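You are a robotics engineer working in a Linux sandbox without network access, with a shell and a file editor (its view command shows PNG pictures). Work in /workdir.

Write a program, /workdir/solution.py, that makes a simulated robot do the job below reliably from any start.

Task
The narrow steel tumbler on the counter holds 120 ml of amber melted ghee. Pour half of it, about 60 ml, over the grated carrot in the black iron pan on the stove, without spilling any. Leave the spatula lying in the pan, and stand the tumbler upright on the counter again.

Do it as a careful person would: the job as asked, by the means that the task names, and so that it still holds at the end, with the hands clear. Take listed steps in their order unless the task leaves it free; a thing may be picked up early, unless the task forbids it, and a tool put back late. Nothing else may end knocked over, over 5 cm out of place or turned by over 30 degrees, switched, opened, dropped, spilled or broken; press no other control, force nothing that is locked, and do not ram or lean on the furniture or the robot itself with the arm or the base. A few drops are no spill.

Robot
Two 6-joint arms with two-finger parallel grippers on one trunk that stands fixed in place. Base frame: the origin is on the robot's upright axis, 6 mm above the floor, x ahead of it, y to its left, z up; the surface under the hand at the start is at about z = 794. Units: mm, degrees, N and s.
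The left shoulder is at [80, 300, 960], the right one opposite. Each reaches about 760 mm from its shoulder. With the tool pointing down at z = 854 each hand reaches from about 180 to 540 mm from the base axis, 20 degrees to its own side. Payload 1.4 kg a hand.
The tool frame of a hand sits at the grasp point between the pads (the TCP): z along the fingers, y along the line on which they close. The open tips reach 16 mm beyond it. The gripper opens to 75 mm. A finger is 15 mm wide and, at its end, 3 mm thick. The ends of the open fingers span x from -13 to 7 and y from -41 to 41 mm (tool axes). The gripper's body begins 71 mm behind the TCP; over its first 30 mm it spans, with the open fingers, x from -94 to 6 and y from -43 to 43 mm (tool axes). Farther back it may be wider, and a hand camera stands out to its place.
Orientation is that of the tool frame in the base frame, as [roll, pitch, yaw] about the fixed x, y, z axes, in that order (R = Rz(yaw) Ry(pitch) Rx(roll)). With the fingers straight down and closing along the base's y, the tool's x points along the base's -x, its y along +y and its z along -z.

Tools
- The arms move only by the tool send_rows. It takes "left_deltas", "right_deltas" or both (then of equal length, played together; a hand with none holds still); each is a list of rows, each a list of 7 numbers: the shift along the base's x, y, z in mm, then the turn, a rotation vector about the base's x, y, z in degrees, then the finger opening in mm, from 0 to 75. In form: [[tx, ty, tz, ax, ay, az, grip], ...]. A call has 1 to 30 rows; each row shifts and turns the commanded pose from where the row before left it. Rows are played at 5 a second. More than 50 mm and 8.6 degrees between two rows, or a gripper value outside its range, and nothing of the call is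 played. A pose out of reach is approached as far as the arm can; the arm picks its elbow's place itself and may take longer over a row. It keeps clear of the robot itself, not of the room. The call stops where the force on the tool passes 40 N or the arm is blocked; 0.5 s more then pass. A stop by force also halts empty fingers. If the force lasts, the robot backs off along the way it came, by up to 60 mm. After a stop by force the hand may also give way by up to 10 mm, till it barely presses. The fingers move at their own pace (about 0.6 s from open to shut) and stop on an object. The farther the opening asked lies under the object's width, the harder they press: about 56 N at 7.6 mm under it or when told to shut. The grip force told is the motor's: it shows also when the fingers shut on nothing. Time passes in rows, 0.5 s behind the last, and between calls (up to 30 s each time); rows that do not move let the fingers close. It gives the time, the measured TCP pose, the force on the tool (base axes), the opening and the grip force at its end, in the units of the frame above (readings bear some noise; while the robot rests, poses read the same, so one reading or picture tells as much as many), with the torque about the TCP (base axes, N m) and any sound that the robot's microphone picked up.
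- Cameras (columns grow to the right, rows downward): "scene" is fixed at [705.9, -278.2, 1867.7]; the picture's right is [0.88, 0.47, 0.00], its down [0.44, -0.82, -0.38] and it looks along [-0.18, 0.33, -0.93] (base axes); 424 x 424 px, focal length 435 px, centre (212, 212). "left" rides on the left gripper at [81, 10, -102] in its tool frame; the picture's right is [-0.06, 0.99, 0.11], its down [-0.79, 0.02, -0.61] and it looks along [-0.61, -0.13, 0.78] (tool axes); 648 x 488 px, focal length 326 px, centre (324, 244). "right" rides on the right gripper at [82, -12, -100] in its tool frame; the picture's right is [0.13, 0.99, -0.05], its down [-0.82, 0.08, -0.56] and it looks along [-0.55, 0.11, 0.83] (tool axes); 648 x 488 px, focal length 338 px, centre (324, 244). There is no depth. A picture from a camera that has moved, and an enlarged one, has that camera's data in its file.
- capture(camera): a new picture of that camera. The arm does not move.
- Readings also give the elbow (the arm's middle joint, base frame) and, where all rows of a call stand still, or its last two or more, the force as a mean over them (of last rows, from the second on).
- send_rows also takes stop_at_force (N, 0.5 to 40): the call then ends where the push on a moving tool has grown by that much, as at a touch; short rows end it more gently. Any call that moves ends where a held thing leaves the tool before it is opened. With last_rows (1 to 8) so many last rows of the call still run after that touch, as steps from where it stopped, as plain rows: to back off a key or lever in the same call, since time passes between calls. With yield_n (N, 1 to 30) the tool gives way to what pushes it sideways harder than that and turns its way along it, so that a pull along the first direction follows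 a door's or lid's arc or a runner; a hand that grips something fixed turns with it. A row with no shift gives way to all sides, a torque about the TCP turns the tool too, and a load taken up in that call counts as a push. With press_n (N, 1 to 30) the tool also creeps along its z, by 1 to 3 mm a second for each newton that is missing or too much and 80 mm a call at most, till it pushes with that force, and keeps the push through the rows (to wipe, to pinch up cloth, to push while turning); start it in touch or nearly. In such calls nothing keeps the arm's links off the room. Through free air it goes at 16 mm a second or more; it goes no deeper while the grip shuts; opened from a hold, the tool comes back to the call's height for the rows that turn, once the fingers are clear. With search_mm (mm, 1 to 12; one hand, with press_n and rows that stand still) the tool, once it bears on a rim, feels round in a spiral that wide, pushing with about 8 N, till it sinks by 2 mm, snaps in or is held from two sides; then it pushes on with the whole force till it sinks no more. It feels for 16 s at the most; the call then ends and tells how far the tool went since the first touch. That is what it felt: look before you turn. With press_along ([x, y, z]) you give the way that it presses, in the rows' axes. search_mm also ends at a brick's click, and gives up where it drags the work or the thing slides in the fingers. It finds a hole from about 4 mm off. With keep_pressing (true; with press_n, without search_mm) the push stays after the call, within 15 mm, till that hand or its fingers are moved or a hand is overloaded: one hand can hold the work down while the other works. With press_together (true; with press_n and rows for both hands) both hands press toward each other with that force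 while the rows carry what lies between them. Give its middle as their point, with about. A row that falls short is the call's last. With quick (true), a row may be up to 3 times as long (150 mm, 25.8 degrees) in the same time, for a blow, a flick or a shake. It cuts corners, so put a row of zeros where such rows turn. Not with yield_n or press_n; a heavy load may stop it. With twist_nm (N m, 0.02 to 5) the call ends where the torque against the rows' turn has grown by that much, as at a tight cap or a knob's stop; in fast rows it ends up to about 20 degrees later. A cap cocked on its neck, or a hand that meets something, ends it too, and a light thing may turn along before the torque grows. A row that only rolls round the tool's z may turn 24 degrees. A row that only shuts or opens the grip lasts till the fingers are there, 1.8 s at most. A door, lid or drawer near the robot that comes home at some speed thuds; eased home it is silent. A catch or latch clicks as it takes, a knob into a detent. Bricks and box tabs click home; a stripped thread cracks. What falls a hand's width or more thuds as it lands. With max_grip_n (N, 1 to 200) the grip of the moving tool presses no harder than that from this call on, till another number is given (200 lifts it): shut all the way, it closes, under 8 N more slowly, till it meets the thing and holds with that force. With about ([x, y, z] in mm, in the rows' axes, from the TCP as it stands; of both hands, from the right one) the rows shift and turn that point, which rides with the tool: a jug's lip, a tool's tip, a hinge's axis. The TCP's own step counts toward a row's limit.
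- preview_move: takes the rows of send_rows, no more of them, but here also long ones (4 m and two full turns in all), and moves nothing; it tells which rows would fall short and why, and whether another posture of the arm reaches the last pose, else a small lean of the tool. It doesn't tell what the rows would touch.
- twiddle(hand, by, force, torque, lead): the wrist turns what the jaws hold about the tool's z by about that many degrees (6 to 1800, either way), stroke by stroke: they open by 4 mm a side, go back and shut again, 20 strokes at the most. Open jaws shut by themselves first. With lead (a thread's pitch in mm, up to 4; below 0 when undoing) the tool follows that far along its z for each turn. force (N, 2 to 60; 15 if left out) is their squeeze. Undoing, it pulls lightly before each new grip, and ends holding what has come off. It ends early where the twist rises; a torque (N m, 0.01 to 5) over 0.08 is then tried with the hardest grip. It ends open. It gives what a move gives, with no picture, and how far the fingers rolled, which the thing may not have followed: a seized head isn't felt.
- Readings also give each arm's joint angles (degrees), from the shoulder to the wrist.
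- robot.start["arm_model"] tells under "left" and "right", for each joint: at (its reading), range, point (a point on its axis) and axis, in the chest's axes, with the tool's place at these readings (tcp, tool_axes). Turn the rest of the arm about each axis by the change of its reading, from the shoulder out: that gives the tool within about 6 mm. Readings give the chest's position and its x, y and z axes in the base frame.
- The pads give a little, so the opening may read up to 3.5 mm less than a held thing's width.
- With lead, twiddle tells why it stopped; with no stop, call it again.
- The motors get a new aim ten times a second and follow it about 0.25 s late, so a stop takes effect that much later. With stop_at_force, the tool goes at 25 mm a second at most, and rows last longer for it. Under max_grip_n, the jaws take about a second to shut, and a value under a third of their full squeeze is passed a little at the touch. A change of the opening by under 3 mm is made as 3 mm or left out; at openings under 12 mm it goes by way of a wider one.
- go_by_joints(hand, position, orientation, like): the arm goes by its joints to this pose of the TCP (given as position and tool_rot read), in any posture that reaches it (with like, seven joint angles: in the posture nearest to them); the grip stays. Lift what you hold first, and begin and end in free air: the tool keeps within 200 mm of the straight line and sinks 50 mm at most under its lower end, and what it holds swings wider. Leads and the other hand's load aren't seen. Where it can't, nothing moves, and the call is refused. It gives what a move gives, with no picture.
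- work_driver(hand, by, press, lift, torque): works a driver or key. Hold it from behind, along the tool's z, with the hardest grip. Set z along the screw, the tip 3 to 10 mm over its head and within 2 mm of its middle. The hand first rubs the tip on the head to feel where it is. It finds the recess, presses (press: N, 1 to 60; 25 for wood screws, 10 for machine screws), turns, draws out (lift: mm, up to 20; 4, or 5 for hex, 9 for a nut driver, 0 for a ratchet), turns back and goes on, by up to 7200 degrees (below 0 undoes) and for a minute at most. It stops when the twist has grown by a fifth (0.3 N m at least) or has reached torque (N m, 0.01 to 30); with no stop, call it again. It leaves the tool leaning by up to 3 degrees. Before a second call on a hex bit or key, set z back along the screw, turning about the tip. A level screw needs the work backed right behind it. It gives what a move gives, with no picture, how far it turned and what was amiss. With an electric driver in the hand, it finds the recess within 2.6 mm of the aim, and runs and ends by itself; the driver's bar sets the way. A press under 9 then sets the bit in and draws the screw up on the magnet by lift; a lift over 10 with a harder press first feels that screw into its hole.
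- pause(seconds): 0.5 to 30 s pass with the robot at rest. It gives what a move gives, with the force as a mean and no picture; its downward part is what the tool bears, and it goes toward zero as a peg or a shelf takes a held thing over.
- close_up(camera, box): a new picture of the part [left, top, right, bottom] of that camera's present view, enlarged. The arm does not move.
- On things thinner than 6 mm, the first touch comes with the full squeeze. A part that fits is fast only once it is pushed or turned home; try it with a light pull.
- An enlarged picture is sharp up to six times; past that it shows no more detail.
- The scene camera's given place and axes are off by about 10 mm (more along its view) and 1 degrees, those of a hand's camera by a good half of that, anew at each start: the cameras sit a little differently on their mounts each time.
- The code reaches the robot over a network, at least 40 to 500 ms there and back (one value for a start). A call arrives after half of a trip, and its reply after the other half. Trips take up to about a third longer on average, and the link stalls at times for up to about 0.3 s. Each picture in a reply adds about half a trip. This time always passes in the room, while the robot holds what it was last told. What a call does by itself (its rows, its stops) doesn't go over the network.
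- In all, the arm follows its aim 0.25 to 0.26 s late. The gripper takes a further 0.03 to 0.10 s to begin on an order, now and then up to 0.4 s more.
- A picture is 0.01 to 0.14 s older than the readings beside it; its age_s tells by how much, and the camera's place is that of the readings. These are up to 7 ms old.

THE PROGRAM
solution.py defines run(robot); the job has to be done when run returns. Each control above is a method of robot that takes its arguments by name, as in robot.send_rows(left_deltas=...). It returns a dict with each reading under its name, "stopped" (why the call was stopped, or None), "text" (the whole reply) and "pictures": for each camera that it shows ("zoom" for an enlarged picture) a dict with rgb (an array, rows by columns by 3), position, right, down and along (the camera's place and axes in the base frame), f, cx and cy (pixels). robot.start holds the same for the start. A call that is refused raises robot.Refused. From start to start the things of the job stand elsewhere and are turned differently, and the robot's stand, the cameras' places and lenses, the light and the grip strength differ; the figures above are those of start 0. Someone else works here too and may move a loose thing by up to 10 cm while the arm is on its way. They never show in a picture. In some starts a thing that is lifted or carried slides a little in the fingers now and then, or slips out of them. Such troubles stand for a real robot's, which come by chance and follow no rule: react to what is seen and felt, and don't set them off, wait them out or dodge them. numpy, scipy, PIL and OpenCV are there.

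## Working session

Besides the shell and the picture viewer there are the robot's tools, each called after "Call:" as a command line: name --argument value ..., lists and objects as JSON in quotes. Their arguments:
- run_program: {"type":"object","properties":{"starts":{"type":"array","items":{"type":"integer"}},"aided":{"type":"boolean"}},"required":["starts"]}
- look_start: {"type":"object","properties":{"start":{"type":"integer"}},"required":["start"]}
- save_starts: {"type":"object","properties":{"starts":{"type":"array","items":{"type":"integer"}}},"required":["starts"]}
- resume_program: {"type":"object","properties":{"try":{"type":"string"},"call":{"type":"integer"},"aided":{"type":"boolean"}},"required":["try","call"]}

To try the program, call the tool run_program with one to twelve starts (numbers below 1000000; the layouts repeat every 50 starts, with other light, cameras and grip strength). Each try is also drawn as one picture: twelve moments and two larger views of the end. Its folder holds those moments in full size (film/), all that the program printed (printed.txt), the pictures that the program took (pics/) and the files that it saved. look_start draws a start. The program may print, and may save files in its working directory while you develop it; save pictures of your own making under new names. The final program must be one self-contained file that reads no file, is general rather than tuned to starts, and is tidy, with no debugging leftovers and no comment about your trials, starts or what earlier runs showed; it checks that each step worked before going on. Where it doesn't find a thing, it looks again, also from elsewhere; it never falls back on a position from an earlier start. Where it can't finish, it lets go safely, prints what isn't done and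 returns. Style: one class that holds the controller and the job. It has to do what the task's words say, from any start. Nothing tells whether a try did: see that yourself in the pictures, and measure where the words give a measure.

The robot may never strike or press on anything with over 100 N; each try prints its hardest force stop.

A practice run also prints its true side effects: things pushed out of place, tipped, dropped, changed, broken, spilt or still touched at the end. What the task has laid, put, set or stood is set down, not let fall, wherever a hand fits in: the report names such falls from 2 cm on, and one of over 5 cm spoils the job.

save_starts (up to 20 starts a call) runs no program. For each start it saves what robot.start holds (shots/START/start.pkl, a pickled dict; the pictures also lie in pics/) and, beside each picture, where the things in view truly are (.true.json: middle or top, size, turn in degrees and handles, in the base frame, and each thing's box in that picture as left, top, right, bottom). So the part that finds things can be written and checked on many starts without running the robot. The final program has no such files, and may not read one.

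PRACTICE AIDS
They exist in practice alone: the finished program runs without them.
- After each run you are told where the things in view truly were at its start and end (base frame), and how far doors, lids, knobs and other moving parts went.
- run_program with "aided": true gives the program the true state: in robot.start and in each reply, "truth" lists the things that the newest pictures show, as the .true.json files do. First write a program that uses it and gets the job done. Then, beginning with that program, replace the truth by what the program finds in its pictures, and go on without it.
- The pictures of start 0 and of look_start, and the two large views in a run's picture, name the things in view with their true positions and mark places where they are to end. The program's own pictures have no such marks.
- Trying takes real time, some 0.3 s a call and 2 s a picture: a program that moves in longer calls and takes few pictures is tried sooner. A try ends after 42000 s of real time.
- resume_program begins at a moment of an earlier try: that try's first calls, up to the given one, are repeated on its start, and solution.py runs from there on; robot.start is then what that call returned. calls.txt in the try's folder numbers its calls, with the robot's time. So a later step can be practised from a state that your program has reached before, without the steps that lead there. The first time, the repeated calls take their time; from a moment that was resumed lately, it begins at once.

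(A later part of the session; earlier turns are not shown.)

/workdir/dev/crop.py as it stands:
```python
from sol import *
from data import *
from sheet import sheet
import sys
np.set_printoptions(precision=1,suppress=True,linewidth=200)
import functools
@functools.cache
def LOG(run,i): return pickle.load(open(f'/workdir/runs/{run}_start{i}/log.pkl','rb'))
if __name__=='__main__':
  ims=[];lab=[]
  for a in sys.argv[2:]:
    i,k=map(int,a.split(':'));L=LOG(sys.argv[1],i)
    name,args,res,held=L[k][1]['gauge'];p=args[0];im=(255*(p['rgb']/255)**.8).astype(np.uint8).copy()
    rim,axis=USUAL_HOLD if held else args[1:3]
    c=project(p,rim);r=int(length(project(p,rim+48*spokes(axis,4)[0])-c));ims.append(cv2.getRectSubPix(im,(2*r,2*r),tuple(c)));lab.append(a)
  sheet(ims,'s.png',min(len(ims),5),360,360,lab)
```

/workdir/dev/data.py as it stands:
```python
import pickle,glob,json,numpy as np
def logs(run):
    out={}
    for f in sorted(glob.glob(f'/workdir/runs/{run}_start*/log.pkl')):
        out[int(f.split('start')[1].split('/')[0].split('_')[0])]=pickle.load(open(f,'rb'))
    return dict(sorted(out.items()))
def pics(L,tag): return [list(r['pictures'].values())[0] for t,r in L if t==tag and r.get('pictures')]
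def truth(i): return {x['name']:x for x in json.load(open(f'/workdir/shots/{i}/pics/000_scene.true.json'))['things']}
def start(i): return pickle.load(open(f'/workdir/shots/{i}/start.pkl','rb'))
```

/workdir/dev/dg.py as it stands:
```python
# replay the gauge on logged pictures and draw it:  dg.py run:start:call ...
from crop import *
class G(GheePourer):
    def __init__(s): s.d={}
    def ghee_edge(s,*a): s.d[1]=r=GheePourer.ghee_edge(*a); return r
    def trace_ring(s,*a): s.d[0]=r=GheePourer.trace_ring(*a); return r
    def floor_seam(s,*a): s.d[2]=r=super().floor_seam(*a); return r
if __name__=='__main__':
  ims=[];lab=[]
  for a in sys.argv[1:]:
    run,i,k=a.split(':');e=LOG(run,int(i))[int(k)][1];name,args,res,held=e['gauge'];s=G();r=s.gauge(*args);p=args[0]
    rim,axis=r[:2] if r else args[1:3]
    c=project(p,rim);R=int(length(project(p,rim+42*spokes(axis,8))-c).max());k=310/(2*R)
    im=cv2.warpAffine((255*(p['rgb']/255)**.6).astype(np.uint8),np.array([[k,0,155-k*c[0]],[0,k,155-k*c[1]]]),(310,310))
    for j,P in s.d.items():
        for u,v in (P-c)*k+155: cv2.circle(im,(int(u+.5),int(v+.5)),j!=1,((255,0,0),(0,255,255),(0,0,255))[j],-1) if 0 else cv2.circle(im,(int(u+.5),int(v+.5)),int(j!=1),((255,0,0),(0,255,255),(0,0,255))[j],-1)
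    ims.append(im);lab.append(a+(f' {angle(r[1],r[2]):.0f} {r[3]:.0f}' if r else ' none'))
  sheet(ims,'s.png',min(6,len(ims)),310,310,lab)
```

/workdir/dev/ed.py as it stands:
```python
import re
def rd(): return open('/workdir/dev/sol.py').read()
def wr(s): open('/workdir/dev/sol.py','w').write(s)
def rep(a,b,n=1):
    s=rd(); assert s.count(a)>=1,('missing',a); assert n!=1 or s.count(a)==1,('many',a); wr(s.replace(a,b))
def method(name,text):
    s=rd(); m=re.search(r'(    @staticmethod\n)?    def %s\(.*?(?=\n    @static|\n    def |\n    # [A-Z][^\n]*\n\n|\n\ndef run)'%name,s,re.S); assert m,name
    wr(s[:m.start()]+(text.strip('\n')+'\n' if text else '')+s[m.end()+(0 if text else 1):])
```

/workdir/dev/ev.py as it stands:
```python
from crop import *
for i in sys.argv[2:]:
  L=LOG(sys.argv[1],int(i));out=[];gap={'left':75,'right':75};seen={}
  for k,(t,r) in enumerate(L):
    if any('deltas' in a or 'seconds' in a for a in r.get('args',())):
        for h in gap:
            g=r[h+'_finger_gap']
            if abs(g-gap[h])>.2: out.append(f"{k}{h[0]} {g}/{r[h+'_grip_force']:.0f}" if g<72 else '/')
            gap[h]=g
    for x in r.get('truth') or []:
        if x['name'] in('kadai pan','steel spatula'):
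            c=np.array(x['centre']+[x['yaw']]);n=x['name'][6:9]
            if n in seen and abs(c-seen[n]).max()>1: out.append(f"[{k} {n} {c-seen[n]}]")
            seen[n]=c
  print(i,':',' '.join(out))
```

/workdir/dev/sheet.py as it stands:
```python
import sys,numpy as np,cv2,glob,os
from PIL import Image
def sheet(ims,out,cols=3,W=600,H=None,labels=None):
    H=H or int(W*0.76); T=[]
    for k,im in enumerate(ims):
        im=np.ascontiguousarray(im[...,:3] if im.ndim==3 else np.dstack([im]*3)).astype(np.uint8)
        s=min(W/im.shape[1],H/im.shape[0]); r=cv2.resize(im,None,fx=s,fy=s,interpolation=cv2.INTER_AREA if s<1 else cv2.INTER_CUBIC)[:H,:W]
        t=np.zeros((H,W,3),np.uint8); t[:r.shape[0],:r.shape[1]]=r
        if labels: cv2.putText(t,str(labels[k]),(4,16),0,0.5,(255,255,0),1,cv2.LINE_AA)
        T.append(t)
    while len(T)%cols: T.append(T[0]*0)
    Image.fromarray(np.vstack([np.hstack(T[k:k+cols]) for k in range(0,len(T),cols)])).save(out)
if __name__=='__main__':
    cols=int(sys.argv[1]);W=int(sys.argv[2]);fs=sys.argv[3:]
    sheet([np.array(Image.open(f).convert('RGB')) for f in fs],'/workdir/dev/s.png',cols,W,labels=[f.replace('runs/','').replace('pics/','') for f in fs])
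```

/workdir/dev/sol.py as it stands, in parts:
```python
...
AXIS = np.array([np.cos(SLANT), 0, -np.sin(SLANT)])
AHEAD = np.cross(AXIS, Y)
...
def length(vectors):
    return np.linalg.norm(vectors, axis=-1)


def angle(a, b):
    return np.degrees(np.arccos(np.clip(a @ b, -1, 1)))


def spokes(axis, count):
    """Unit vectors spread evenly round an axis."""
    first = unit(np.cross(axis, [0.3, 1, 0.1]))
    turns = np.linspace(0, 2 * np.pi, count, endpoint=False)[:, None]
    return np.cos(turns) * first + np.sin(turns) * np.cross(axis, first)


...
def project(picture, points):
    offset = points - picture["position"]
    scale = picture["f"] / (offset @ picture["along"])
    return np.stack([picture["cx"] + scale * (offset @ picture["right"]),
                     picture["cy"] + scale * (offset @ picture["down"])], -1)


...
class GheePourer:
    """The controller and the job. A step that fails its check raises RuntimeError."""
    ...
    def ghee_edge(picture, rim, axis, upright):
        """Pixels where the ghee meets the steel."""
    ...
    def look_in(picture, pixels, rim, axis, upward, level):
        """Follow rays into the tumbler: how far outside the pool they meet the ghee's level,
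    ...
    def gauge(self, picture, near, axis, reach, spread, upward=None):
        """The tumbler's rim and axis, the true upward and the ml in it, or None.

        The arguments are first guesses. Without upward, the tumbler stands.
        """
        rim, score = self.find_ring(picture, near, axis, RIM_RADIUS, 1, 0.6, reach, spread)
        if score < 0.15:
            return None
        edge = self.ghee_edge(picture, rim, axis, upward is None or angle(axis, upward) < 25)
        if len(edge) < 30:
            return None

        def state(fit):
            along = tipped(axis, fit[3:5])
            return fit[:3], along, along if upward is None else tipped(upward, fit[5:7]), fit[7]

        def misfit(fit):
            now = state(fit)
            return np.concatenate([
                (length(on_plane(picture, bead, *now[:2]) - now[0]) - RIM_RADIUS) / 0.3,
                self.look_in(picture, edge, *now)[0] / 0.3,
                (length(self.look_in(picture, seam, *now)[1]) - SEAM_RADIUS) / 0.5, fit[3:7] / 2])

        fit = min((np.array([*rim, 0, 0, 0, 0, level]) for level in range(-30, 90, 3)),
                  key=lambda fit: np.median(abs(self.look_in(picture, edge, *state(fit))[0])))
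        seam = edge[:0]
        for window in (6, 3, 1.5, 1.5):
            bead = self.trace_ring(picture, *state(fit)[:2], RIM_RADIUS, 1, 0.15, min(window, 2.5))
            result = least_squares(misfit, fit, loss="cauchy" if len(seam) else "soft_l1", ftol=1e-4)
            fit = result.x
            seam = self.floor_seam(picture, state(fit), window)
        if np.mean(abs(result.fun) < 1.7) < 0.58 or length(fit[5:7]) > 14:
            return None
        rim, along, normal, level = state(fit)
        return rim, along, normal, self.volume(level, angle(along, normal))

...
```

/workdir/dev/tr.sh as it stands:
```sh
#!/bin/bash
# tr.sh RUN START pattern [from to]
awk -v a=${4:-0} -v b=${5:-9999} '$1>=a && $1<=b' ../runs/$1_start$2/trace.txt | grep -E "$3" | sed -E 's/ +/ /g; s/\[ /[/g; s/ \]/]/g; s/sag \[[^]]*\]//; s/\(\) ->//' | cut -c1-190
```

Call:
run_program --starts '[71,74,81,82,88,50,78,55]' --aided true

```text
start 71: the program ran to its end; ended at 117 s after 84 calls; force stops 0; side effects: none; picture: runs/012_start71/film.png
truly, at the start (base frame, mm): steel tumbler middle [289.0, -99.0, 844.0], turned -159.0 degrees; kadai pan middle [775.0, 66.0, 991.0], turned -94.0 degrees; teaspoon middle [437.0, -345.0, 802.0], turned 28.0 degrees; steel milk pot middle [614.0, -289.0, 846.0], turned -104.0 degrees; steel sugar bowl middle [557.0, -472.0, 813.0], turned -128.0 degrees; steel cashew bowl middle [469.0, -565.0, 813.0], turned -94.0 degrees; left burner knob middle [608.0, 491.0, 850.0], turned to 0.0 degrees (shut 0.0, open 180.0); right burner knob middle [579.0, 66.0, 850.0], turned to 0.0 degrees (shut 0.0, open 180.0); ghee canister lid middle [670.0, -483.0, 865.0], turned -94.0 degrees; ghee canister middle [670.0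, -483.0, 832.0], turned -94.0 degrees; steel raisin bowl middle [442.0, -658.0, 813.0], turned -94.0 degrees; cardamom canister lid middle [633.0, -581.0, 845.0], turned -94.0 degrees; cardamom canister middle [633.0, -581.0, 822.0], turned -94.0 degrees; gas stove middle [775.0, 275.0, 843.0], turned -94.0 degrees; steel spatula middle [614.0, 5.0, 1015.0], turned 7.0 degrees; drip ring middle [804.0, 478.0, 888.0], turned -94.0 degrees
truly, at the end (base frame, mm): steel tumbler middle [309.0, -84.0, 844.0], turned -163.0 degrees; kadai pan middle [775.0, 66.0, 991.0], turned -94.0 degrees; teaspoon middle [437.0, -345.0, 802.0], turned 28.0 degrees; steel cashew bowl middle [469.0, -565.0, 813.0], turned -94.0 degrees; steel sugar bowl middle [557.0, -472.0, 813.0], turned -128.0 degrees; steel raisin bowl middle [442.0, -658.0, 813.0], turned -94.0 degrees; left burner knob middle [608.0, 491.0, 850.0], turned to 0.0 degrees (shut 0.0, open 180.0); steel milk pot middle [614.0, -289.0, 846.0], turned -104.0 degrees; ghee canister lid middle [670.0, -483.0, 865.0], turned -94.0 degrees; cardamom canister lid middle [633.0, -581.0, 845.0], turned -94.0 degrees; cardamom canister middle [633.0, -581.0, 822.0], turned -94.0 degrees; ghee canister middle [670.0, -483.0, 832.0], turned -94.0 degrees; steel serving bowl middle [588.0, -728.0, 827.0], turned -94.0 degrees
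truly, parts that move: left burner knob turns from 0 (shut) to 180 (open) degrees: 0 at the start, 0 to 0 on the way, 0 at the end; right burner knob turns from 0 (shut) to 180 (open) degrees: 0 at the start, 0 to 0 on the way, 0 at the end
Trouble: the left arm stopped: stopped in row 12 (left hand): the held thing left the tool; the commanded pose is now the measured one.
Done: about 59 of 118 ml are poured, and the tumbler stands.

start 74: the program ran to its end; ended at 111 s after 83 calls; force stops 0; side effects: none; picture: runs/012_start74/film.png
truly, at the start (base frame, mm): steel tumbler middle [400.0, 50.0, 841.0], turned 123.0 degrees; kadai pan middle [802.0, 171.0, 988.0], turned -95.0 degrees; teaspoon middle [545.0, -242.0, 799.0], turned 18.0 degrees; steel sugar bowl middle [584.0, -315.0, 810.0], turned -95.0 degrees; steel cashew bowl middle [550.0, -417.0, 810.0], turned -95.0 degrees; right burner knob middle [605.0, 173.0, 847.0], turned to 0.0 degrees (shut 0.0, open 180.0); steel raisin bowl middle [522.0, -510.0, 810.0], turned -95.0 degrees; steel spatula middle [640.0, 112.0, 1012.0], turned 6.0 degrees; cardamom canister lid middle [714.0, -435.0, 842.0], turned -95.0 degrees; cardamom canister middle [714.0, -435.0, 819.0], turned -95.0 degrees; ghee canister lid middle [752.0, -338.0, 862.0], turned -95.0 degrees; ghee canister middle [752.0, -338.0, 829.0], turned -95.0 degrees; left burner knob middle [640.0, 598.0, 847.0], turned to 0.0 degrees (shut 0.0, open 180.0); steel milk pot middle [749.0, -128.0, 843.0], turned -74.0 degrees; steel serving bowl middle [667.0, -582.0, 825.0], turned -95.0 degrees; gas stove middle [804.0, 379.0, 840.0], turned -95.0 degrees
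truly, at the end (base frame, mm): steel tumbler middle [405.0, 50.0, 841.0], turned 135.0 degrees; kadai pan middle [802.0, 171.0, 988.0], turned -95.0 degrees; steel raisin bowl middle [522.0, -510.0, 810.0], turned -95.0 degrees; steel cashew bowl middle [550.0, -417.0, 810.0], turned -95.0 degrees; steel sugar bowl middle [584.0, -315.0, 810.0], turned -95.0 degrees; left burner knob middle [640.0, 598.0, 847.0], turned to 0.0 degrees (shut 0.0, open 180.0); teaspoon middle [545.0, -242.0, 799.0], turned 18.0 degrees; right burner knob middle [605.0, 173.0, 847.0], turned to 0.0 degrees (shut 0.0, open 180.0); steel serving bowl middle [667.0, -582.0, 825.0], turned -95.0 degrees
truly, parts that move: right burner knob turns from 0 (shut) to 180 (open) degrees: 0 at the start, 0 to 0 on the way, 0 at the end; left burner knob turns from 0 (shut) to 180 (open) degrees: 0 at the start, 0 to 0 on the way, 0 at the end
Done: about 61 of 119 ml are poured, and the tumbler stands.

start 81: the program ran to its end; ended at 323 s after 165 calls; force stops 0; side effects: none; picture: runs/012_start81/film.png
truly, at the start (base frame, mm): steel tumbler middle [419.0, -128.0, 844.0], turned -155.0 degrees; kadai pan middle [761.0, 35.0, 991.0], turned -91.0 degrees; steel sugar bowl middle [552.0, -437.0, 813.0], turned -49.0 degrees; left burner knob middle [570.0, 450.0, 850.0], turned to 0.0 degrees (shut 0.0, open 180.0); teaspoon middle [595.0, -346.0, 802.0], turned -60.0 degrees; right burner knob middle [565.0, 24.0, 850.0], turned to 0.0 degrees (shut 0.0, open 180.0); steel cashew bowl middle [552.0, -582.0, 813.0], turned -91.0 degrees; steel milk pot middle [745.0, -321.0, 846.0], turned -127.0 degrees; gas stove middle [749.0, 244.0, 843.0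], turned -91.0 degrees; ghee canister lid middle [706.0, -487.0, 865.0], turned -75.0 degrees; ghee canister middle [706.0, -487.0, 833.0], turned -75.0 degrees; steel spatula middle [604.0, -35.0, 1015.0], turned 10.0 degrees; drip ring middle [765.0, 448.0, 888.0], turned -91.0 degrees; pan support middle [765.0, 448.0, 901.0], turned -91.0 degrees; steel raisin bowl middle [531.0, -677.0, 813.0], turned -91.0 degrees; cardamom canister lid middle [717.0, -589.0, 845.0], turned -91.0 degrees
truly, at the end (base frame, mm): steel tumbler middle [442.0, -152.0, 844.0], turned -151.0 degrees; kadai pan middle [762.0, 36.0, 991.0], turned -91.0 degrees; left burner knob middle [570.0, 450.0, 850.0], turned to 0.0 degrees (shut 0.0, open 180.0); steel sugar bowl middle [552.0, -437.0, 813.0], turned -49.0 degrees; steel cashew bowl middle [552.0, -582.0, 813.0], turned -91.0 degrees; teaspoon middle [595.0, -346.0, 802.0], turned -60.0 degrees; steel raisin bowl middle [531.0, -677.0, 813.0], turned -91.0 degrees; ghee canister lid middle [706.0, -487.0, 865.0], turned -75.0 degrees; ghee canister middle [706.0, -487.0, 833.0], turned -75.0 degrees
truly, parts that move: left burner knob turns from 0 (shut) to 180 (open) degrees: 0 at the start, 0 to 0 on the way, 0 at the end; right burner knob turns from 0 (shut) to 180 (open) degrees: 0 at the start, 0 to 0 on the way, 0 at the end
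Trouble: the left arm stopped: stopped in row 21 (left hand): the held thing left the tool; the commanded pose is now the measured one.
Done: about 55 of 119 ml are poured, and the tumbler stands.

start 82: the program ran to its end; ended at 137 s after 80 calls; force stops 0; side effects: none; picture: runs/012_start82/film.png
truly, at the start (base frame, mm): steel tumbler middle [306.0, -47.0, 854.0], turned 126.0 degrees; kadai pan middle [806.0, 245.0, 1001.0], turned -93.0 degrees; steel sugar bowl middle [390.0, -235.0, 823.0], turned -59.0 degrees; steel cashew bowl middle [391.0, -381.0, 823.0], turned -93.0 degrees; cardamom canister lid middle [556.0, -396.0, 855.0], turned -93.0 degrees; steel raisin bowl middle [366.0, -474.0, 823.0], turned -93.0 degrees; teaspoon middle [371.0, -139.0, 812.0], turned 34.0 degrees; cardamom canister middle [556.0, -396.0, 833.0], turned -93.0 degrees; right burner knob middle [610.0, 244.0, 860.0], turned to 0.0 degrees (shut 0.0, open 180.0); steel milk pot middle [563.0, -156.0, 856.0], turned -68.0 degrees; ghee canister lid middle [635.0, -294.0, 875.0], turned -96.0 degrees; ghee canister middle [635.0, -294.0, 843.0], turned -96.0 degrees; steel serving bowl middle [512.0, -543.0, 838.0], turned -93.0 degrees; steel spatula middle [646.0, 183.0, 1025.0], turned 7.0 degrees; pestle middle [732.0, -454.0, 899.0], turned -48.0 degrees; dial middle [791.0, -325.0, 853.0], turned to 0.0 degrees (shut 0.0, open 355.0)
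truly, at the end (base frame, mm): steel tumbler middle [337.0, 67.0, 854.0], turned 142.0 degrees; kadai pan middle [807.0, 246.0, 1001.0], turned -94.0 degrees; steel raisin bowl middle [366.0, -474.0, 823.0], turned -93.0 degrees; steel cashew bowl middle [391.0, -381.0, 823.0], turned -93.0 degrees; steel serving bowl middle [512.0, -543.0, 838.0], turned -93.0 degrees; cardamom canister lid middle [556.0, -396.0, 855.0], turned -93.0 degrees; steel sugar bowl middle [390.0, -235.0, 823.0], turned -59.0 degrees; cardamom canister middle [556.0, -396.0, 833.0], turned -93.0 degrees; serving spoon middle [437.0, -699.0, 816.0], turned -4.0 degrees; ghee canister lid middle [635.0, -294.0, 875.0], turned -96.0 degrees; teaspoon middle [371.0, -139.0, 812.0], turned 34.0 degrees; ghee canister middle [635.0, -294.0, 843.0], turned -96.0 degrees; right burner knob middle [610.0, 244.0, 860.0], turned to 0.0 degrees (shut 0.0, open 180.0); steel milk pot middle [563.0, -156.0, 856.0], turned -68.0 degrees; left burner knob middle [636.0, 669.0, 860.0], turned to 0.0 degrees (shut 0.0, open 180.0); pestle middle [732.0, -454.0, 899.0], turned -48.0 degrees
truly, parts that move: right burner knob turns from 0 (shut) to 180 (open) degrees: 0 at the start, 0 to 0 on the way, 0 at the end; dial turns from 0 (shut) to 355 (open) degrees: 0 at the start, 0 to 0 on the way, 0 at the end; left burner knob turns from 0 (shut) to 180 (open) degrees: 0 at the start, 0 to 0 on the way, 0 at the end
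Done: about 58 of 119 ml are poured, and the tumbler stands.

start 88: the program ran to its end; ended at 174 s after 132 calls; force stops 0; side effects: none; picture: runs/012_start88/film.png
truly, at the start (base frame, mm): steel tumbler middle [327.0, -178.0, 857.0], turned -163.0 degrees; kadai pan middle [766.0, 159.0, 1004.0], turned -87.0 degrees; teaspoon middle [356.0, -291.0, 815.0], turned -13.0 degrees; steel sugar bowl middle [459.0, -377.0, 826.0], turned -30.0 degrees; steel milk pot middle [576.0, -256.0, 859.0], turned -45.0 degrees; steel cashew bowl middle [406.0, -509.0, 826.0], turned -87.0 degrees; right burner knob middle [571.0, 136.0, 863.0], turned to 0.0 degrees (shut 0.0, open 180.0); ghee canister lid middle [627.0, -422.0, 878.0], turned -50.0 degrees; ghee canister middle [627.0, -422.0, 845.0], turned -50.0 degrees; cardamom canister lid middle [571.0, -506.0, 858.0], turned -87.0 degrees; cardamom canister middle [571.0, -506.0, 835.0], turned -87.0 degrees; left burner knob middle [551.0, 562.0, 863.0], turned to 0.0 degrees (shut 0.0, open 180.0); steel raisin bowl middle [391.0, -605.0, 826.0], turned -87.0 degrees; gas stove middle [742.0, 366.0, 856.0], turned -87.0 degrees; steel spatula middle [613.0, 80.0, 1028.0], turned 14.0 degrees; sugar canister middle [773.0, -285.0, 868.0], turned -49.0 degrees
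truly, at the end (base frame, mm): steel tumbler middle [325.0, -54.0, 857.0], turned -143.0 degrees; kadai pan middle [766.0, 159.0, 1004.0], turned -87.0 degrees; steel cashew bowl middle [406.0, -509.0, 826.0], turned -87.0 degrees; steel sugar bowl middle [459.0, -377.0, 826.0], turned -30.0 degrees; steel raisin bowl middle [391.0, -605.0, 826.0], turned -87.0 degrees; teaspoon middle [356.0, -291.0, 815.0], turned -13.0 degrees; left burner knob middle [551.0, 562.0, 863.0], turned to 0.0 degrees (shut 0.0, open 180.0); cardamom canister lid middle [571.0, -506.0, 858.0], turned -87.0 degrees; cardamom canister middle [571.0, -506.0, 835.0], turned -87.0 degrees; ghee canister lid middle [627.0, -422.0, 878.0], turned -50.0 degrees; steel serving bowl middle [543.0, -658.0, 841.0], turned -87.0 degrees; ghee canister middle [627.0, -422.0, 845.0], turned -50.0 degrees; steel milk pot middle [576.0, -256.0, 859.0], turned -45.0 degrees; right burner knob middle [571.0, 136.0, 863.0], turned to 0.0 degrees (shut 0.0, open 180.0)
truly, parts that move: right burner knob turns from 0 (shut) to 180 (open) degrees: 0 at the start, 0 to 0 on the way, 0 at the end; left burner knob turns from 0 (shut) to 180 (open) degrees: 0 at the start, 0 to 0 on the way, 0 at the end; dial turns from 0 (shut) to 355 (open) degrees: 0 at the start, 0 to 0 on the way, 0 at the end
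Trouble: the tumbler does not stand where it was.
Trouble: the tumbler does not stand where it was.
Trouble: the tumbler does not stand where it was.
Trouble: the tumbler does not stand where it was.
Trouble: the tumbler does not stand where it was.
Trouble: the tumbler does not stand where it was.
Trouble: the tumbler does not stand where it was.
Not done: about 0 ml are poured where 60 ml were asked, and the tumbler stands on the counter.

start 50: the program ran to its end; ended at 165 s after 122 calls; force stops 0; side effects: none; picture: runs/012_start50/film.png
truly, at the start (base frame, mm): steel tumbler middle [413.0, -14.0, 843.0], turned -109.0 degrees; kadai pan middle [762.0, 129.0, 990.0], turned -88.0 degrees; teaspoon middle [424.0, -299.0, 801.0], turned -43.0 degrees; steel sugar bowl middle [489.0, -427.0, 812.0], turned -88.0 degrees; steel milk pot middle [591.0, -214.0, 845.0], turned -143.0 degrees; steel cashew bowl middle [468.0, -533.0, 812.0], turned -88.0 degrees; right burner knob middle [567.0, 108.0, 849.0], turned to 0.0 degrees (shut 0.0, open 180.0); left burner knob middle [551.0, 534.0, 849.0], turned to 0.0 degrees (shut 0.0, open 180.0); ghee canister lid middle [659.0, -431.0, 863.0], turned -88.0 degrees; ghee canister middle [659.0, -431.0, 831.0], turned -88.0 degrees; cardamom canister lid middle [633.0, -532.0, 843.0], turned -88.0 degrees; cardamom canister middle [633.0, -532.0, 821.0], turned -88.0 degrees; gas stove middle [740.0, 336.0, 841.0], turned -88.0 degrees; steel spatula middle [609.0, 51.0, 1014.0], turned 13.0 degrees; pan support middle [763.0, 116.0, 901.0], turned -88.0 degrees; drip ring middle [763.0, 116.0, 887.0], turned -88.0 degrees
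truly, at the end (base frame, mm): steel tumbler middle [378.0, -15.0, 843.0], turned -109.0 degrees; kadai pan middle [762.0, 129.0, 990.0], turned -88.0 degrees; steel cashew bowl middle [468.0, -533.0, 812.0], turned -88.0 degrees; steel sugar bowl middle [489.0, -427.0, 812.0], turned -88.0 degrees; teaspoon middle [424.0, -299.0, 801.0], turned -43.0 degrees; left burner knob middle [551.0, 534.0, 849.0], turned to 0.0 degrees (shut 0.0, open 180.0); steel raisin bowl middle [452.0, -629.0, 812.0], turned -88.0 degrees; cardamom canister lid middle [633.0, -532.0, 843.0], turned -88.0 degrees; ghee canister lid middle [659.0, -431.0, 863.0], turned -88.0 degrees; cardamom canister middle [633.0, -532.0, 821.0], turned -88.0 degrees; ghee canister middle [659.0, -431.0, 831.0], turned -88.0 degrees; steel milk pot middle [591.0, -214.0, 845.0], turned -143.0 degrees; steel serving bowl middle [604.0, -683.0, 826.0], turned -88.0 degrees
truly, parts that move: right burner knob turns from 0 (shut) to 180 (open) degrees: 0 at the start, 0 to 0 on the way, 0 at the end; left burner knob turns from 0 (shut) to 180 (open) degrees: 0 at the start, 0 to 0 on the way, 0 at the end
Done: about 57 of 119 ml are poured, and the tumbler stands.

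start 78: the program ran to its end; ended at 196 s after 140 calls; force stops 0; side effects: none; picture: runs/012_start78/film.png
truly, at the start (base frame, mm): steel tumbler middle [359.0, -219.0, 843.0], turned -66.0 degrees; kadai pan middle [760.0, 73.0, 990.0], turned -88.0 degrees; teaspoon middle [366.0, -385.0, 801.0], turned 27.0 degrees; steel milk pot middle [582.0, -315.0, 845.0], turned -110.0 degrees; steel sugar bowl middle [458.0, -472.0, 812.0], turned -134.0 degrees; left burner knob middle [551.0, 479.0, 849.0], turned to 0.0 degrees (shut 0.0, open 180.0); ghee canister lid middle [578.0, -480.0, 864.0], turned -109.0 degrees; ghee canister middle [578.0, -480.0, 831.0], turned -109.0 degrees; steel cashew bowl middle [403.0, -589.0, 812.0], turned -88.0 degrees; right burner knob middle [565.0, 54.0, 849.0], turned to 0.0 degrees (shut 0.0, open 180.0); cardamom canister lid middle [568.0, -589.0, 844.0], turned -88.0 degrees; cardamom canister middle [568.0, -589.0, 821.0], turned -88.0 degrees; gas stove middle [740.0, 281.0, 842.0], turned -88.0 degrees; steel raisin bowl middle [386.0, -685.0, 812.0], turned -88.0 degrees; drip ring middle [747.0, 486.0, 887.0], turned -88.0 degrees; pan support middle [747.0, 486.0, 900.0], turned -88.0 degrees
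truly, at the end (base frame, mm): steel tumbler middle [318.0, -121.0, 843.0], turned -26.0 degrees; kadai pan middle [760.0, 73.0, 990.0], turned -88.0 degrees; teaspoon middle [366.0, -385.0, 801.0], turned 27.0 degrees; steel sugar bowl middle [458.0, -472.0, 812.0], turned -134.0 degrees; steel cashew bowl middle [403.0, -589.0, 812.0], turned -88.0 degrees; left burner knob middle [551.0, 479.0, 849.0], turned to 0.0 degrees (shut 0.0, open 180.0); ghee canister lid middle [578.0, -480.0, 864.0], turned -109.0 degrees; steel raisin bowl middle [386.0, -685.0, 812.0], turned -88.0 degrees; ghee canister middle [578.0, -480.0, 831.0], turned -109.0 degrees; cardamom canister lid middle [568.0, -589.0, 844.0], turned -88.0 degrees; steel milk pot middle [582.0, -315.0, 845.0], turned -110.0 degrees; cardamom canister middle [568.0, -589.0, 821.0], turned -88.0 degrees; dish cloth middle [362.0, 784.0, 795.0], its own corners [[201.0, 938.0, 795.0], [209.0, 635.0, 796.0], [513.0, 637.0, 795.0], [505.0, 939.0, 796.0]], 100% lying open; steel serving bowl middle [538.0, -740.0, 827.0], turned -88.0 degrees
truly, parts that move: left burner knob turns from 0 (shut) to 180 (open) degrees: 0 at the start, 0 to 0 on the way, 0 at the end; right burner knob turns from 0 (shut) to 180 (open) degrees: 0 at the start, 0 to 0 on the way, 0 at the end
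Trouble: the tumbler does not stand where it was.
Trouble: the tumbler does not stand where it was.
Trouble: the tumbler does not stand where it was.
Trouble: the tumbler does not stand where it was.
Trouble: the tumbler does not stand where it was.
Trouble: the tumbler does not stand where it was.
Trouble: the tumbler does not stand where it was.
Not done: about 0 ml are poured where 60 ml were asked, and the tumbler stands on the counter.

start 55: the program ran to its end; ended at 131 s after 86 calls; force stops 0; side effects: none; picture: runs/012_start55/film.png
truly, at the start (base frame, mm): steel tumbler middle [308.0, -486.0, 851.0], turned -72.0 degrees; kadai pan middle [762.0, -454.0, 998.0], turned -95.0 degrees; dish cloth middle [457.0, 302.0, 802.0], its own corners [[317.0, 475.0, 803.0], [286.0, 173.0, 803.0], [588.0, 137.0, 802.0], [619.0, 437.0, 804.0]], 100% lying open; teaspoon middle [305.0, -814.0, 809.0], turned -46.0 degrees; left burner knob middle [606.0, -25.0, 857.0], turned to 0.0 degrees (shut 0.0, open 180.0); steel milk pot middle [545.0, -776.0, 853.0], turned -51.0 degrees; steel sugar bowl middle [365.0, -964.0, 820.0], turned -95.0 degrees; tongs middle [790.0, 415.0, 816.0], turned -15.0 degrees; right burner knob middle [566.0, -449.0, 857.0], turned to 0.0 degrees (shut 0.0, open 180.0); wide steel canister middle [829.0, 205.0, 872.0], turned -95.0 degrees; wide steel canister lid middle [829.0, 205.0, 942.0], turned -95.0 degrees
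truly, at the end (base frame, mm): steel tumbler middle [308.0, -490.0, 851.0], turned -94.0 degrees; kadai pan middle [762.0, -454.0, 998.0], turned -95.0 degrees; right burner knob middle [566.0, -449.0, 857.0], turned to 0.0 degrees (shut 0.0, open 180.0); dish cloth middle [457.0, 302.0, 802.0], its own corners [[317.0, 475.0, 803.0], [286.0, 173.0, 803.0], [588.0, 137.0, 802.0], [619.0, 437.0, 804.0]], 100% lying open; steel spatula middle [601.0, -510.0, 1021.0], turned 5.0 degrees; teaspoon middle [305.0, -814.0, 809.0], turned -46.0 degrees; steel milk pot middle [545.0, -776.0, 853.0], turned -51.0 degrees
truly, parts that move: left burner knob turns from 0 (shut) to 180 (open) degrees: 0 at the start, 0 to 0 on the way, 0 at the end; right burner knob turns from 0 (shut) to 180 (open) degrees: 0 at the start, 0 to 0 on the way, 0 at the end; top kitchen drawers kitchen drawer slides from 0 (shut) to 475 (open) mm: 0 at the start, 0 to 0 on the way, 0 at the end
Done: about 57 of 119 ml are poured, and the tumbler stands.
```

```bash
cd /workdir/dev; python sm.py 012 71 74 81 82 88 50 78 55; python ev.py 012 71 81; ./tr.sh 012 88 'gauge|see_st|survey|calib' 40 66
```

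```text
71 : H23<-1,1,36|0,0>118 H27<-0,0,36|0,0>118 (left -115 sh -9,15,-36) 122@28/27 P[2,19,-41]37 m128 121@32/35 P[-4,22,-36]32 m130 121@40/43 P[-3,21,-37]27 m131 122@45/48 120@49/52 118@54/57 99@59/61 83@63/64 68@66/67 59@66/68 56@66/68 land -64,23 <4,0,37> 61:!move 61:!travel H65<16,-0,49|7,-0>59 rooms [(18, 43), (23, 41), (23, 45)] 

74 : H27<-0,0,35|1,-1>119 H30<-1,0,34|0,-1>119 (left -115 sh -15,12,0) 119@27/24 P[1,18,-9]45 m136 119@32/34 P[-2,21,-6]29 m138 120@40/42 P[-9,21,-2]20 m142 120@46/48 118@51/53 115@55/57 99@60/61 79@65/65 67@66/67 60@67/69 54@67/69 land -63,22 <-1,0,34> H65<-1,0,34|0,-1>57 rooms [(25, 48), (29, 46), (33, 44)] 

81 : H29<-2,0,37|0,1>119 H33<-2,0,36|0,1>119 (left 115 sh -7,-19,-8) 35:!move 35:!travel 35:!aim_over_carrot H39<-3,1,47|-3,1>119 H87<-0,-0,39|-0,-1>119 H91<-0,0,39|-0,-1>119 (left 115 sh -6,-20,-5) 118@26/25 P[-6,-14,-24]48 m146 117@34/37 P[2,-14,-26]35 m144 116@41/43 P[5,-14,-25]26 m139 115@48/49 114@52/53 106@56/58 90@61/62 47@56/66 land -48,36 <-2,2,44> H121<-2,1,43|-1,1>73 68@37/37 P[-4,-15,-20]35 m149 71@44/47 P[-6,-15,-17]19 m149 67@53/54 P[6,-13,-27]13 m147 64@58/60 64@63/64 55@65/67 land -51,28 <-4,1,51> H146<-4,1,51|-4,2>63 rooms [(27, 110), (28, 112), (28, 139)] 

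82 : H23<-2,-0,34|1,-1>119 H26<-1,0,34|1,-1>119 (left -115 sh -9,-22,-12) 120@28/25 P[-1,-14,-40]45 m131 120@32/35 P[2,-16,-42]35 m126 120@39/42 P[3,-16,-43]27 m126 119@46/48 120@49/52 117@53/56 106@57/60 85@62/63 69@66/66 62@66/67 57@66/67 land -73,14 <-3,-1,41> H62<-3,-0,41|-1,-0>60 rooms [(29, 43), (30, 49), (31, 39)] 

88 : H23<-1,1,36|0,1>120 H26<-1,0,36|1,1>120 (right 103 sh -13,-11,-23) H30<-1,0,36|1,0>119 54:NONE 54:!see_standing (left -115 sh ) 54:!pick_up 66:NONE 66:!see_standing (left -115 sh ) 66:!pick_up 78:!see_standing (left -115 sh ) 78:!pick_up 90:!see_standing (left -115 sh ) 90:!pick_up 102:!see_standing (left -115 sh ) 102:!pick_up 114:!see_standing (left -115 sh ) 114:!pick_up 126:!see_standing (left -115 sh ) 126:!pick_up rooms [(12, 13), (27, 15), (29, 17)] 

50 : H23<0,0,36|0,0>119 H27<-0,0,37|0,-1>120 (right 115 sh 10,-0,4) H31<-0,1,37|0,-1>120 H65<-2,-2,35|1,-2>120 H68<-2,-1,35|0,-2>120 (left -115 sh 8,-8,14) 119@28/25 P[20,-6,-6]44 m139 120@32/35 P[13,-2,-1]34 m139 120@38/41 P[13,-2,-1]28 m140 119@46/48 119@49/52 118@53/55 109@57/59 87@62/63 69@66/66 62@66/67 57@67/67 land -54,24 <-2,-1,35> H104<-2,-1,35|1,-2>63 rooms [(29, 15), (32, 85), (34, 17)] 

78 : H25<0,0,36|1,0>118 H29<1,0,36|1,0>118 (right 99 sh -9,2,-15) H33<0,0,37|1,-0>117 57:NONE 58:NONE 58:!see_standing (left -115 sh ) 58:!pick_up 69:NONE 70:NONE 70:!see_standing (left -115 sh ) 70:!pick_up 81:NONE 82:NONE 82:!see_standing (left -115 sh ) 82:!pick_up 93:NONE 94:NONE 94:!see_standing (left -115 sh ) 94:!pick_up 107:NONE 108:NONE 108:!see_standing (left -115 sh ) 108:!pick_up 121:NONE 122:NONE 122:!see_standing (left -115 sh ) 122:!pick_up 133:NONE 134:NONE 134:!see_standing (left -115 sh ) 134:!pick_up rooms [(28, 15), (31, 13), (43, 42)] 

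55 : H21<-1,-1,35|1,-2>119 H25<-1,-1,34|1,-2>119 (right -115 sh -40,-8,-21) 123@27/25 P[-16,-18,-46]31 m139 126@34/35 P[-21,-16,-41]26 m142 121@39/42 P[-21,-16,-41]21 m140 120@45/48 120@48/51 119@52/55 109@57/59 87@62/63 70@65/66 63@66/67 58@66/67 56@66/67 land -63,13 <-1,-2,35> H63<-0,-1,34|0,-2>62 rooms [(7, 11), (8, 9), (19, 13)] 

71 : 21l 62.4/27 28l 64.6/32 29l 63.4/26 30l 61.4/16 60l 60.8/11 61l 59.5/2 /
81 : 27l 62.6/28 34l 61.6/24 35l 59.8/56 / 85l 61.9/28 93l 61.2/23 101l 60.5/20 122l 59.5/6 /
40 t49 gauge ([-0.9 0.7 35.9] u[1.6 1.2 57.3] 119.69) tilt 0.0 true 0
40 t49 see_standing(20) -> ([24.8 0.7 -26.] u[1.6 1.2 57.3]) stand [323.3 -51.4 815.] shift [-12.8 -11. -22.9] lean [0.5 -1.8 0.5] gap 75.0
48 t61 gauge ([900.3 -40.4 -424.6] u[39.8 0.3 -41.2] 109.83) tilt 0.0 true 0
48 t61 survey pan [771.1 161.6 1053.5] foot [336.4 -40.4 839.8] pots (([592. -238. 944.8] 88) ([470. -338. 921.8] 48))
53 t69 calibrate(pic) -> [-0.5 1.5 -4.] 
53 t69 gauge ([96.8 13.2 -79.2] u[-15.2 0.8 55.2] 0.40) tilt 0.0 true 0
54 t69 gauge 
54 t69 see_standing(55) -> raised stand [336.4 -40.4 839.8] shift [0. 0. 0.] lean [0. 0. 0.] gap 75.0
60 t77 gauge ([900.2 -40.4 -424.5] u[39.8 0.3 -41.2] 109.82) tilt 0.0 true 0
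60 t77 survey pan [771.2 161.7 1053.5] foot [336.4 -40.4 839.7] pots (([592. -238. 944.7] 88) ([470. -338. 921.7] 48))
65 t85 gauge ([98.6 15.3 -85.8] u[-15.5 -0.5 55.2] 0.37) tilt 0.0 true 0
66 t85 gauge 
66 t85 see_standing(55) -> raised stand [336.4 -40.4 839.7] shift [0. 0. 0.] lean [0. 0. 0.] gap 75.0
```

```bash
cd /workdir/dev; ./tr.sh 012 78 'gauge|see_st|survey|calib|move' 48 58; ./tr.sh 012 88 'gauge|see_st|survey|calib|move' 3 14; python - <<'E'
from crop import *
ims=[]
for i,k in ((88,53),(78,57)):
    name,args,res,held=LOG('012',i)[k][1]['gauge'];p=args[0];im=p['rgb'].copy()
    for u,v in project(p,args[1]+36*spokes(args[2],40)): cv2.circle(im,(int(u),int(v)),1,(255,0,0),-1)
    ims.append(im)
cv2.imwrite('s.png',np.hstack(ims)[...,::-1])
E
```

```text
48 t65 move(right [-24.9 250.7 1142.5 77.3 20.1 30.1] 35) -> err [-1.3 -0. -1.5]  room 111
49 t67 move(right [-30. 250. 1200. 60. 0. 0.] 35) -> err [-0.7 0.3 -0.7]  room 155
52 t67 gauge ([875.5 -122.1 -413.8] u[39.6 -0.4 -41.4] 108.39) tilt 0.0 true 0
52 t67 survey pan [759.2 59.1 1036.] foot [326.5 -122.1 814.7] pots (([592. -310. 919.7] 88) ([462. -452. 896.7] 48))
53 t71 move(left [13.1 283.7 1159.7 63.1 -10.2 -28.4] 35) -> err [-0.7 2.2 5.1]  room 169
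54 t74 move(left [-10.2 322.7 1109.3 68.4 -28.1 -77.] 35) -> err [1. 2.3 -1.5]  room 138
55 t76 move(left [-31.3 374. 1062.1 72.6 -42.2 -115.] 35) -> err [-0.6 0.4 -0.3]  room 67
57 t76 calibrate(pic) -> [-1. -1.5 -2.] 
57 t76 gauge 
58 t76 gauge 
58 t76 see_standing(55) -> raised stand [326.5 -122.1 814.7] shift [0. 0. 0.] lean [0. 0. 0.] gap 74.9
3 t5 move(right [-0.3 361. 1130.4 85.1 -0.4 -0.2] 35) -> err [-1.5 0.2 -4.8] 
4 t7 move(right [-30. 250. 1200. 60. 0. 0.] 35) -> err [2.1 -1.2 4.6] 
7 t7 gauge ([901.4 -163.6 -419.8] u[39.9 0.4 -41.2] 114.89) tilt 0.0 true 0
7 t7 survey pan [772.2 161.7 1053.5] foot [340.6 -163.6 837.2] pots (([592. -238. 942.2] 88) ([420. -464. 919.2] 48) ([642. -400. 919.2] 48) ([470. -340. 919.2] 48))
8 t11 move(right [-27.6 238.4 1173. 65.8 12.6 29.6] 35) -> err [-0.2 -3. 0.9]  room 107
9 t13 move(right [-24.6 205.8 1148. 72.3 26.4 61.6] 35) -> err [0.3 -0.4 0.6]  room 122
10 t15 move(right [-21.7 172.4 1084.7 80.8 44.3 103.] 35) -> err [-0.2 -0.4 1.2]  room 71
12 t15 calibrate(pic) -> [7.5 2. -1.] 
12 t15 gauge ([70.3 -4.9 -86.] u[-2. -1. 57.3] 117.83) tilt 0.0 true 0
12 t15 see_standing(55) -> ([-11.1 -4.9 110.5] u[-2. -1. 57.3]) stand [331. -171.9 816.3] shift [0. 0. 0.] lean [0.6 -1.9 0.6] gap 75.0
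13 t19 move(right [-15.9 191.8 1005.1 79.7 46.1 103.]) -> err [-0.6 0.4 0.7]  room 12
14 t19 gauge ([42.5 -1.3 -13.2] u[-0.2 -0.2 57.3] 118.50) tilt 0.0 true 0
14 t19 see_standing(15) -> ([20.7 -1.3 39.4] u[-0.2 -0.2 57.3]) stand [328.5 -173.5 815.5] shift [0. 0. 0.] lean [0.7 -1.9 0.7] gap 75.0
```

View /workdir/dev/s.png

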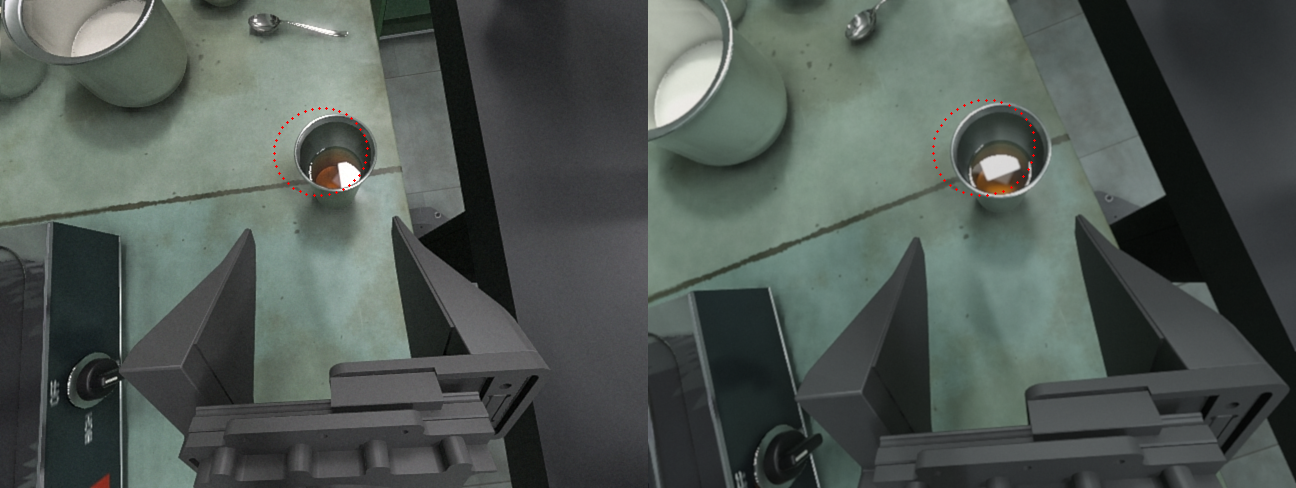

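```bash
cd /workdir/dev; ./tr.sh 012 81 'gauge' 108 116; python dg.py 012:88:53 012:88:77 012:78:57 012:78:133 012:81:111 012:81:113
```

```text
109 t198 gauge ([-2.8 1.4 43.5] u[-0.9 1.2 57.3] 105.55) tilt 56.3 true 58 land [-53.2 40.]
111 t201 gauge ([-3.5 7.5 47.2] u[-1.3 1. 57.3] 90.23) tilt 61.3 true 62 land [-46.7 36.3]
113 t204 gauge ([-2.4 1.5 43.6] u[-1.1 1.4 57.3] 47.47) tilt 55.9 true 66 land [-47.7 36.4]
```

View /workdir/dev/s.png

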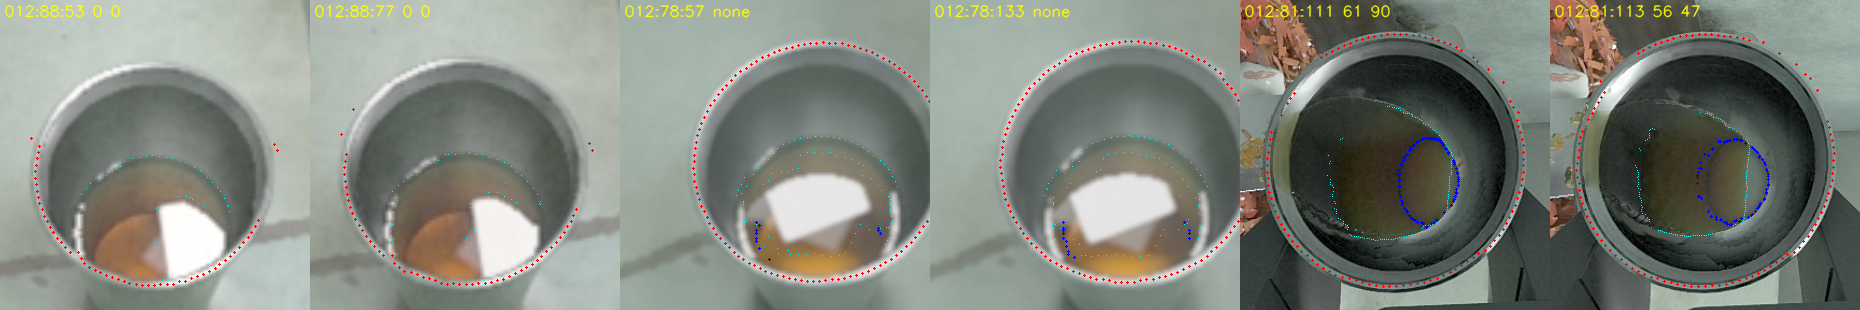

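```bash
cd /workdir/dev; cat > mkset3.py <<'E'
from crop import *
import glob,re
out=[]
for d in pickle.load(open('set2.pkl','rb')):
    out.append(dict(lab=d['lab'],kind='tilted' if d['tilt']>12 else 'held',args=(d['pic'],*d['held'],20,.45,d['up']),tilt=d['tilt'],old=d['res']))
G=GheePourer.__new__(GheePourer)
for d in pickle.load(open('set.pkl','rb')):
    if d['kind'] in('stand','scene'):
        a=(d['pic'],*d['args'][:4]);out.append(dict(lab=d['lab'],kind=d['kind'],args=a,tilt=0,old=G.gauge(*a)))
for f in sorted(glob.glob('/workdir/runs/0*_start*/log.pkl')):
    run,i=re.search(r'runs/(\d+)_start(\d+)',f).groups()
    if int(run)<10: continue
    for k,(t,r) in enumerate(pickle.load(open(f,'rb'))):
        if 'gauge' not in r: continue
        tr={x['name']:x for x in r.get('truth') or []}.get('steel tumbler',{'tilt':0})
        name,args,res,h=r['gauge'];kind='scene' if r['args']['camera']=='scene' else 'stand' if not h else 'tilted' if tr['tilt']>12 else 'held'
        if int(run)<12 and h: continue
        out.append(dict(lab=f'{run}:{i}:{k}',kind=kind,args=args,tilt=tr['tilt'],old=res))
pickle.dump(out,open('set3.pkl','wb'))
import collections;print(collections.Counter(d['kind'] for d in out))
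E
time python mkset3.py; cat > t30.py <<'E'
# compare the present gauge with the logged results
from crop import *
from multiprocessing import Pool
D=[d for d in pickle.load(open('set3.pkl','rb')) if d['kind'] in sys.argv[1:]];G=GheePourer.__new__(GheePourer)
def f(d): return G.gauge(*d['args'])
def sh(g,d): return f"{(np.array([AHEAD,Y,AXIS])@(g[0]-d['args'][1])).round()} a{angle(g[1],d['args'][2]):.0f} t{angle(g[1],g[2])-d['tilt']:+.0f} {g[3]:.0f}" if g else 'none'
R=Pool(2).map(f,D)
for d,g in zip(D,R):
    o=d['old']
    if not g or not o or abs(g[3]-o[3])>(3 if d['kind'] in('tilted','held') else 6) or length(g[0]-o[0])>(3 if d['kind']!='scene' else 10) or angle(g[1],o[1])>1.5 or abs(angle(g[1],g[2])-d['tilt'])>5.5 and d['kind']=='tilted': print(d['lab'],d['kind'],d['tilt'],sh(o,d),'->',sh(g,d))
print(len(D))
E
python - <<'E'
from ed import *
rep("""        fit = min((np.array([*rim, 0, 0, 0, 0, level]) for level in range(-30, 90, 3)),
                  key=lambda fit: np.median(abs(self.look_in(picture, edge, *state(fit))[0])))
        seam = edge[:0]
        for window in (6, 3, 1.5, 1.5):
""","""        def agreement(fit):
            ashore = self.look_in(picture, outline, *state(fit))[0]
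            return np.sum(np.exp(-(ashore / 1.5) ** 2) - (ashore > 2.5))

        fit = max((np.array([*rim, a, b, 0, 0, level]) for a, b, level
                   in itertools.product((0, -4, 4), (0, -4, 4), range(-30, 90, 3))), key=agreement)
        seam = outline[:0]
        for window in (6, 3, 1.5, 1.5):
            # Glare and shadow make false shores, which lie inside the pool.
            edge = outline[self.look_in(picture, outline, *state(fit))[0] > -min(window + 1, 4)]
""")
rep("""        edge = self.ghee_edge(picture, rim, axis, upward is None or angle(axis, upward) < 25)
        if len(edge) < 30:""","""        outline = self.ghee_edge(picture, rim, axis, upward is None or angle(axis, upward) < 25)
        if len(outline) < 30:""")
rep("if np.mean(abs(result.fun) < 1.7) < 0.58 or","if np.mean(abs(result.fun) < 1.7) < 0.58 or len(edge) < 20 or")
E
time OMP_NUM_THREADS=1 python t30.py stand scene held tilted
```

```text
Counter({'stand': 316, 'tilted': 244, 'held': 131, 'scene': 82})
010:12:45 tilted 57 [-1.  2.  3.] a5 t-15 109 -> [-1.  1.  3.] a3 t-2 108
012:55:86 scene 0 [-15. -11.  15.] a7 t+0 0 -> [-16. -11.  15.] a2 t+0 57
012:78:57 stand 0 none -> none
012:78:58 stand 0 none -> none
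012:78:69 stand 0 none -> [  3.  12. -12.] a2 t+0 122
012:78:70 stand 0 none -> [  3.  11. -12.] a2 t+0 122
012:78:81 stand 0 none -> [  3.  12. -12.] a2 t+0 121
012:78:82 stand 0 none -> [  3.  12. -12.] a2 t+0 121
012:78:93 stand 0 none -> none
012:78:94 stand 0 none -> none
012:78:107 stand 0 none -> none
012:78:108 stand 0 none -> none
012:78:121 stand 0 none -> [  3.  12. -12.] a2 t+0 121
012:78:122 stand 0 none -> [  3.  12. -12.] a2 t+0 121
012:78:133 stand 0 none -> [  3.  12. -12.] a2 t+0 121
012:78:134 stand 0 none -> [  3.  12. -12.] a2 t+0 121
012:81:113 tilted 66 [ 1. -6. -4.] a0 t-10 47 -> [ 1. -6. -4.] a1 t-2 71
012:88:53 stand 0 [ 12.  13. -15.] a15 t+0 0 -> [ 17.  12. -34.] a2 t+0 118
012:88:54 stand 0 none -> [ 16.  12. -34.] a2 t+0 118
012:88:65 stand 0 [ 13.  13. -20.] a16 t+0 0 -> [ 16.  13. -34.] a2 t+0 117
012:88:66 stand 0 none -> [ 16.  13. -34.] a1 t+0 118
012:88:77 stand 0 [ 13.  13. -19.] a16 t+0 0 -> [ 16.  12. -34.] a2 t+0 120
012:88:78 stand 0 [ 13.  13. -19.] a16 t+0 0 -> [ 16.  12. -34.] a1 t+0 119
012:88:89 stand 0 [ 12.  13. -17.] a16 t+0 0 -> [ 17.  12. -34.] a2 t+0 118
012:88:90 stand 0 [ 11.  13. -13.] a15 t+0 0 -> [ 17.  12. -34.] a2 t+0 117
012:88:101 stand 0 [ 13.  12. -21.] a16 t+0 0 -> [ 16.  12. -34.] a2 t+0 118
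012:88:102 stand 0 [ 13.  12. -21.] a17 t+0 0 -> [ 16.  12. -34.] a2 t+0 117
012:88:113 stand 0 [ 14.  13. -23.] a16 t+0 0 -> [ 16.  12. -34.] a2 t+0 119
012:88:114 stand 0 [ 12.  13. -17.] a16 t+0 0 -> [ 16.  12. -33.] a2 t+0 120
012:88:125 stand 0 [ 14.  12. -21.] a15 t+0 0 -> [ 17.  12. -34.] a2 t+0 118
012:88:126 stand 0 [ 9. 13. -8.] a15 t+0 0 -> [ 17.  12. -34.] a2 t+0 117
773
real	1m2.053s
user	0m57.802s
sys	0m2.552s

real	3m8.580s
user	5m49.516s
sys	0m2.137s
```

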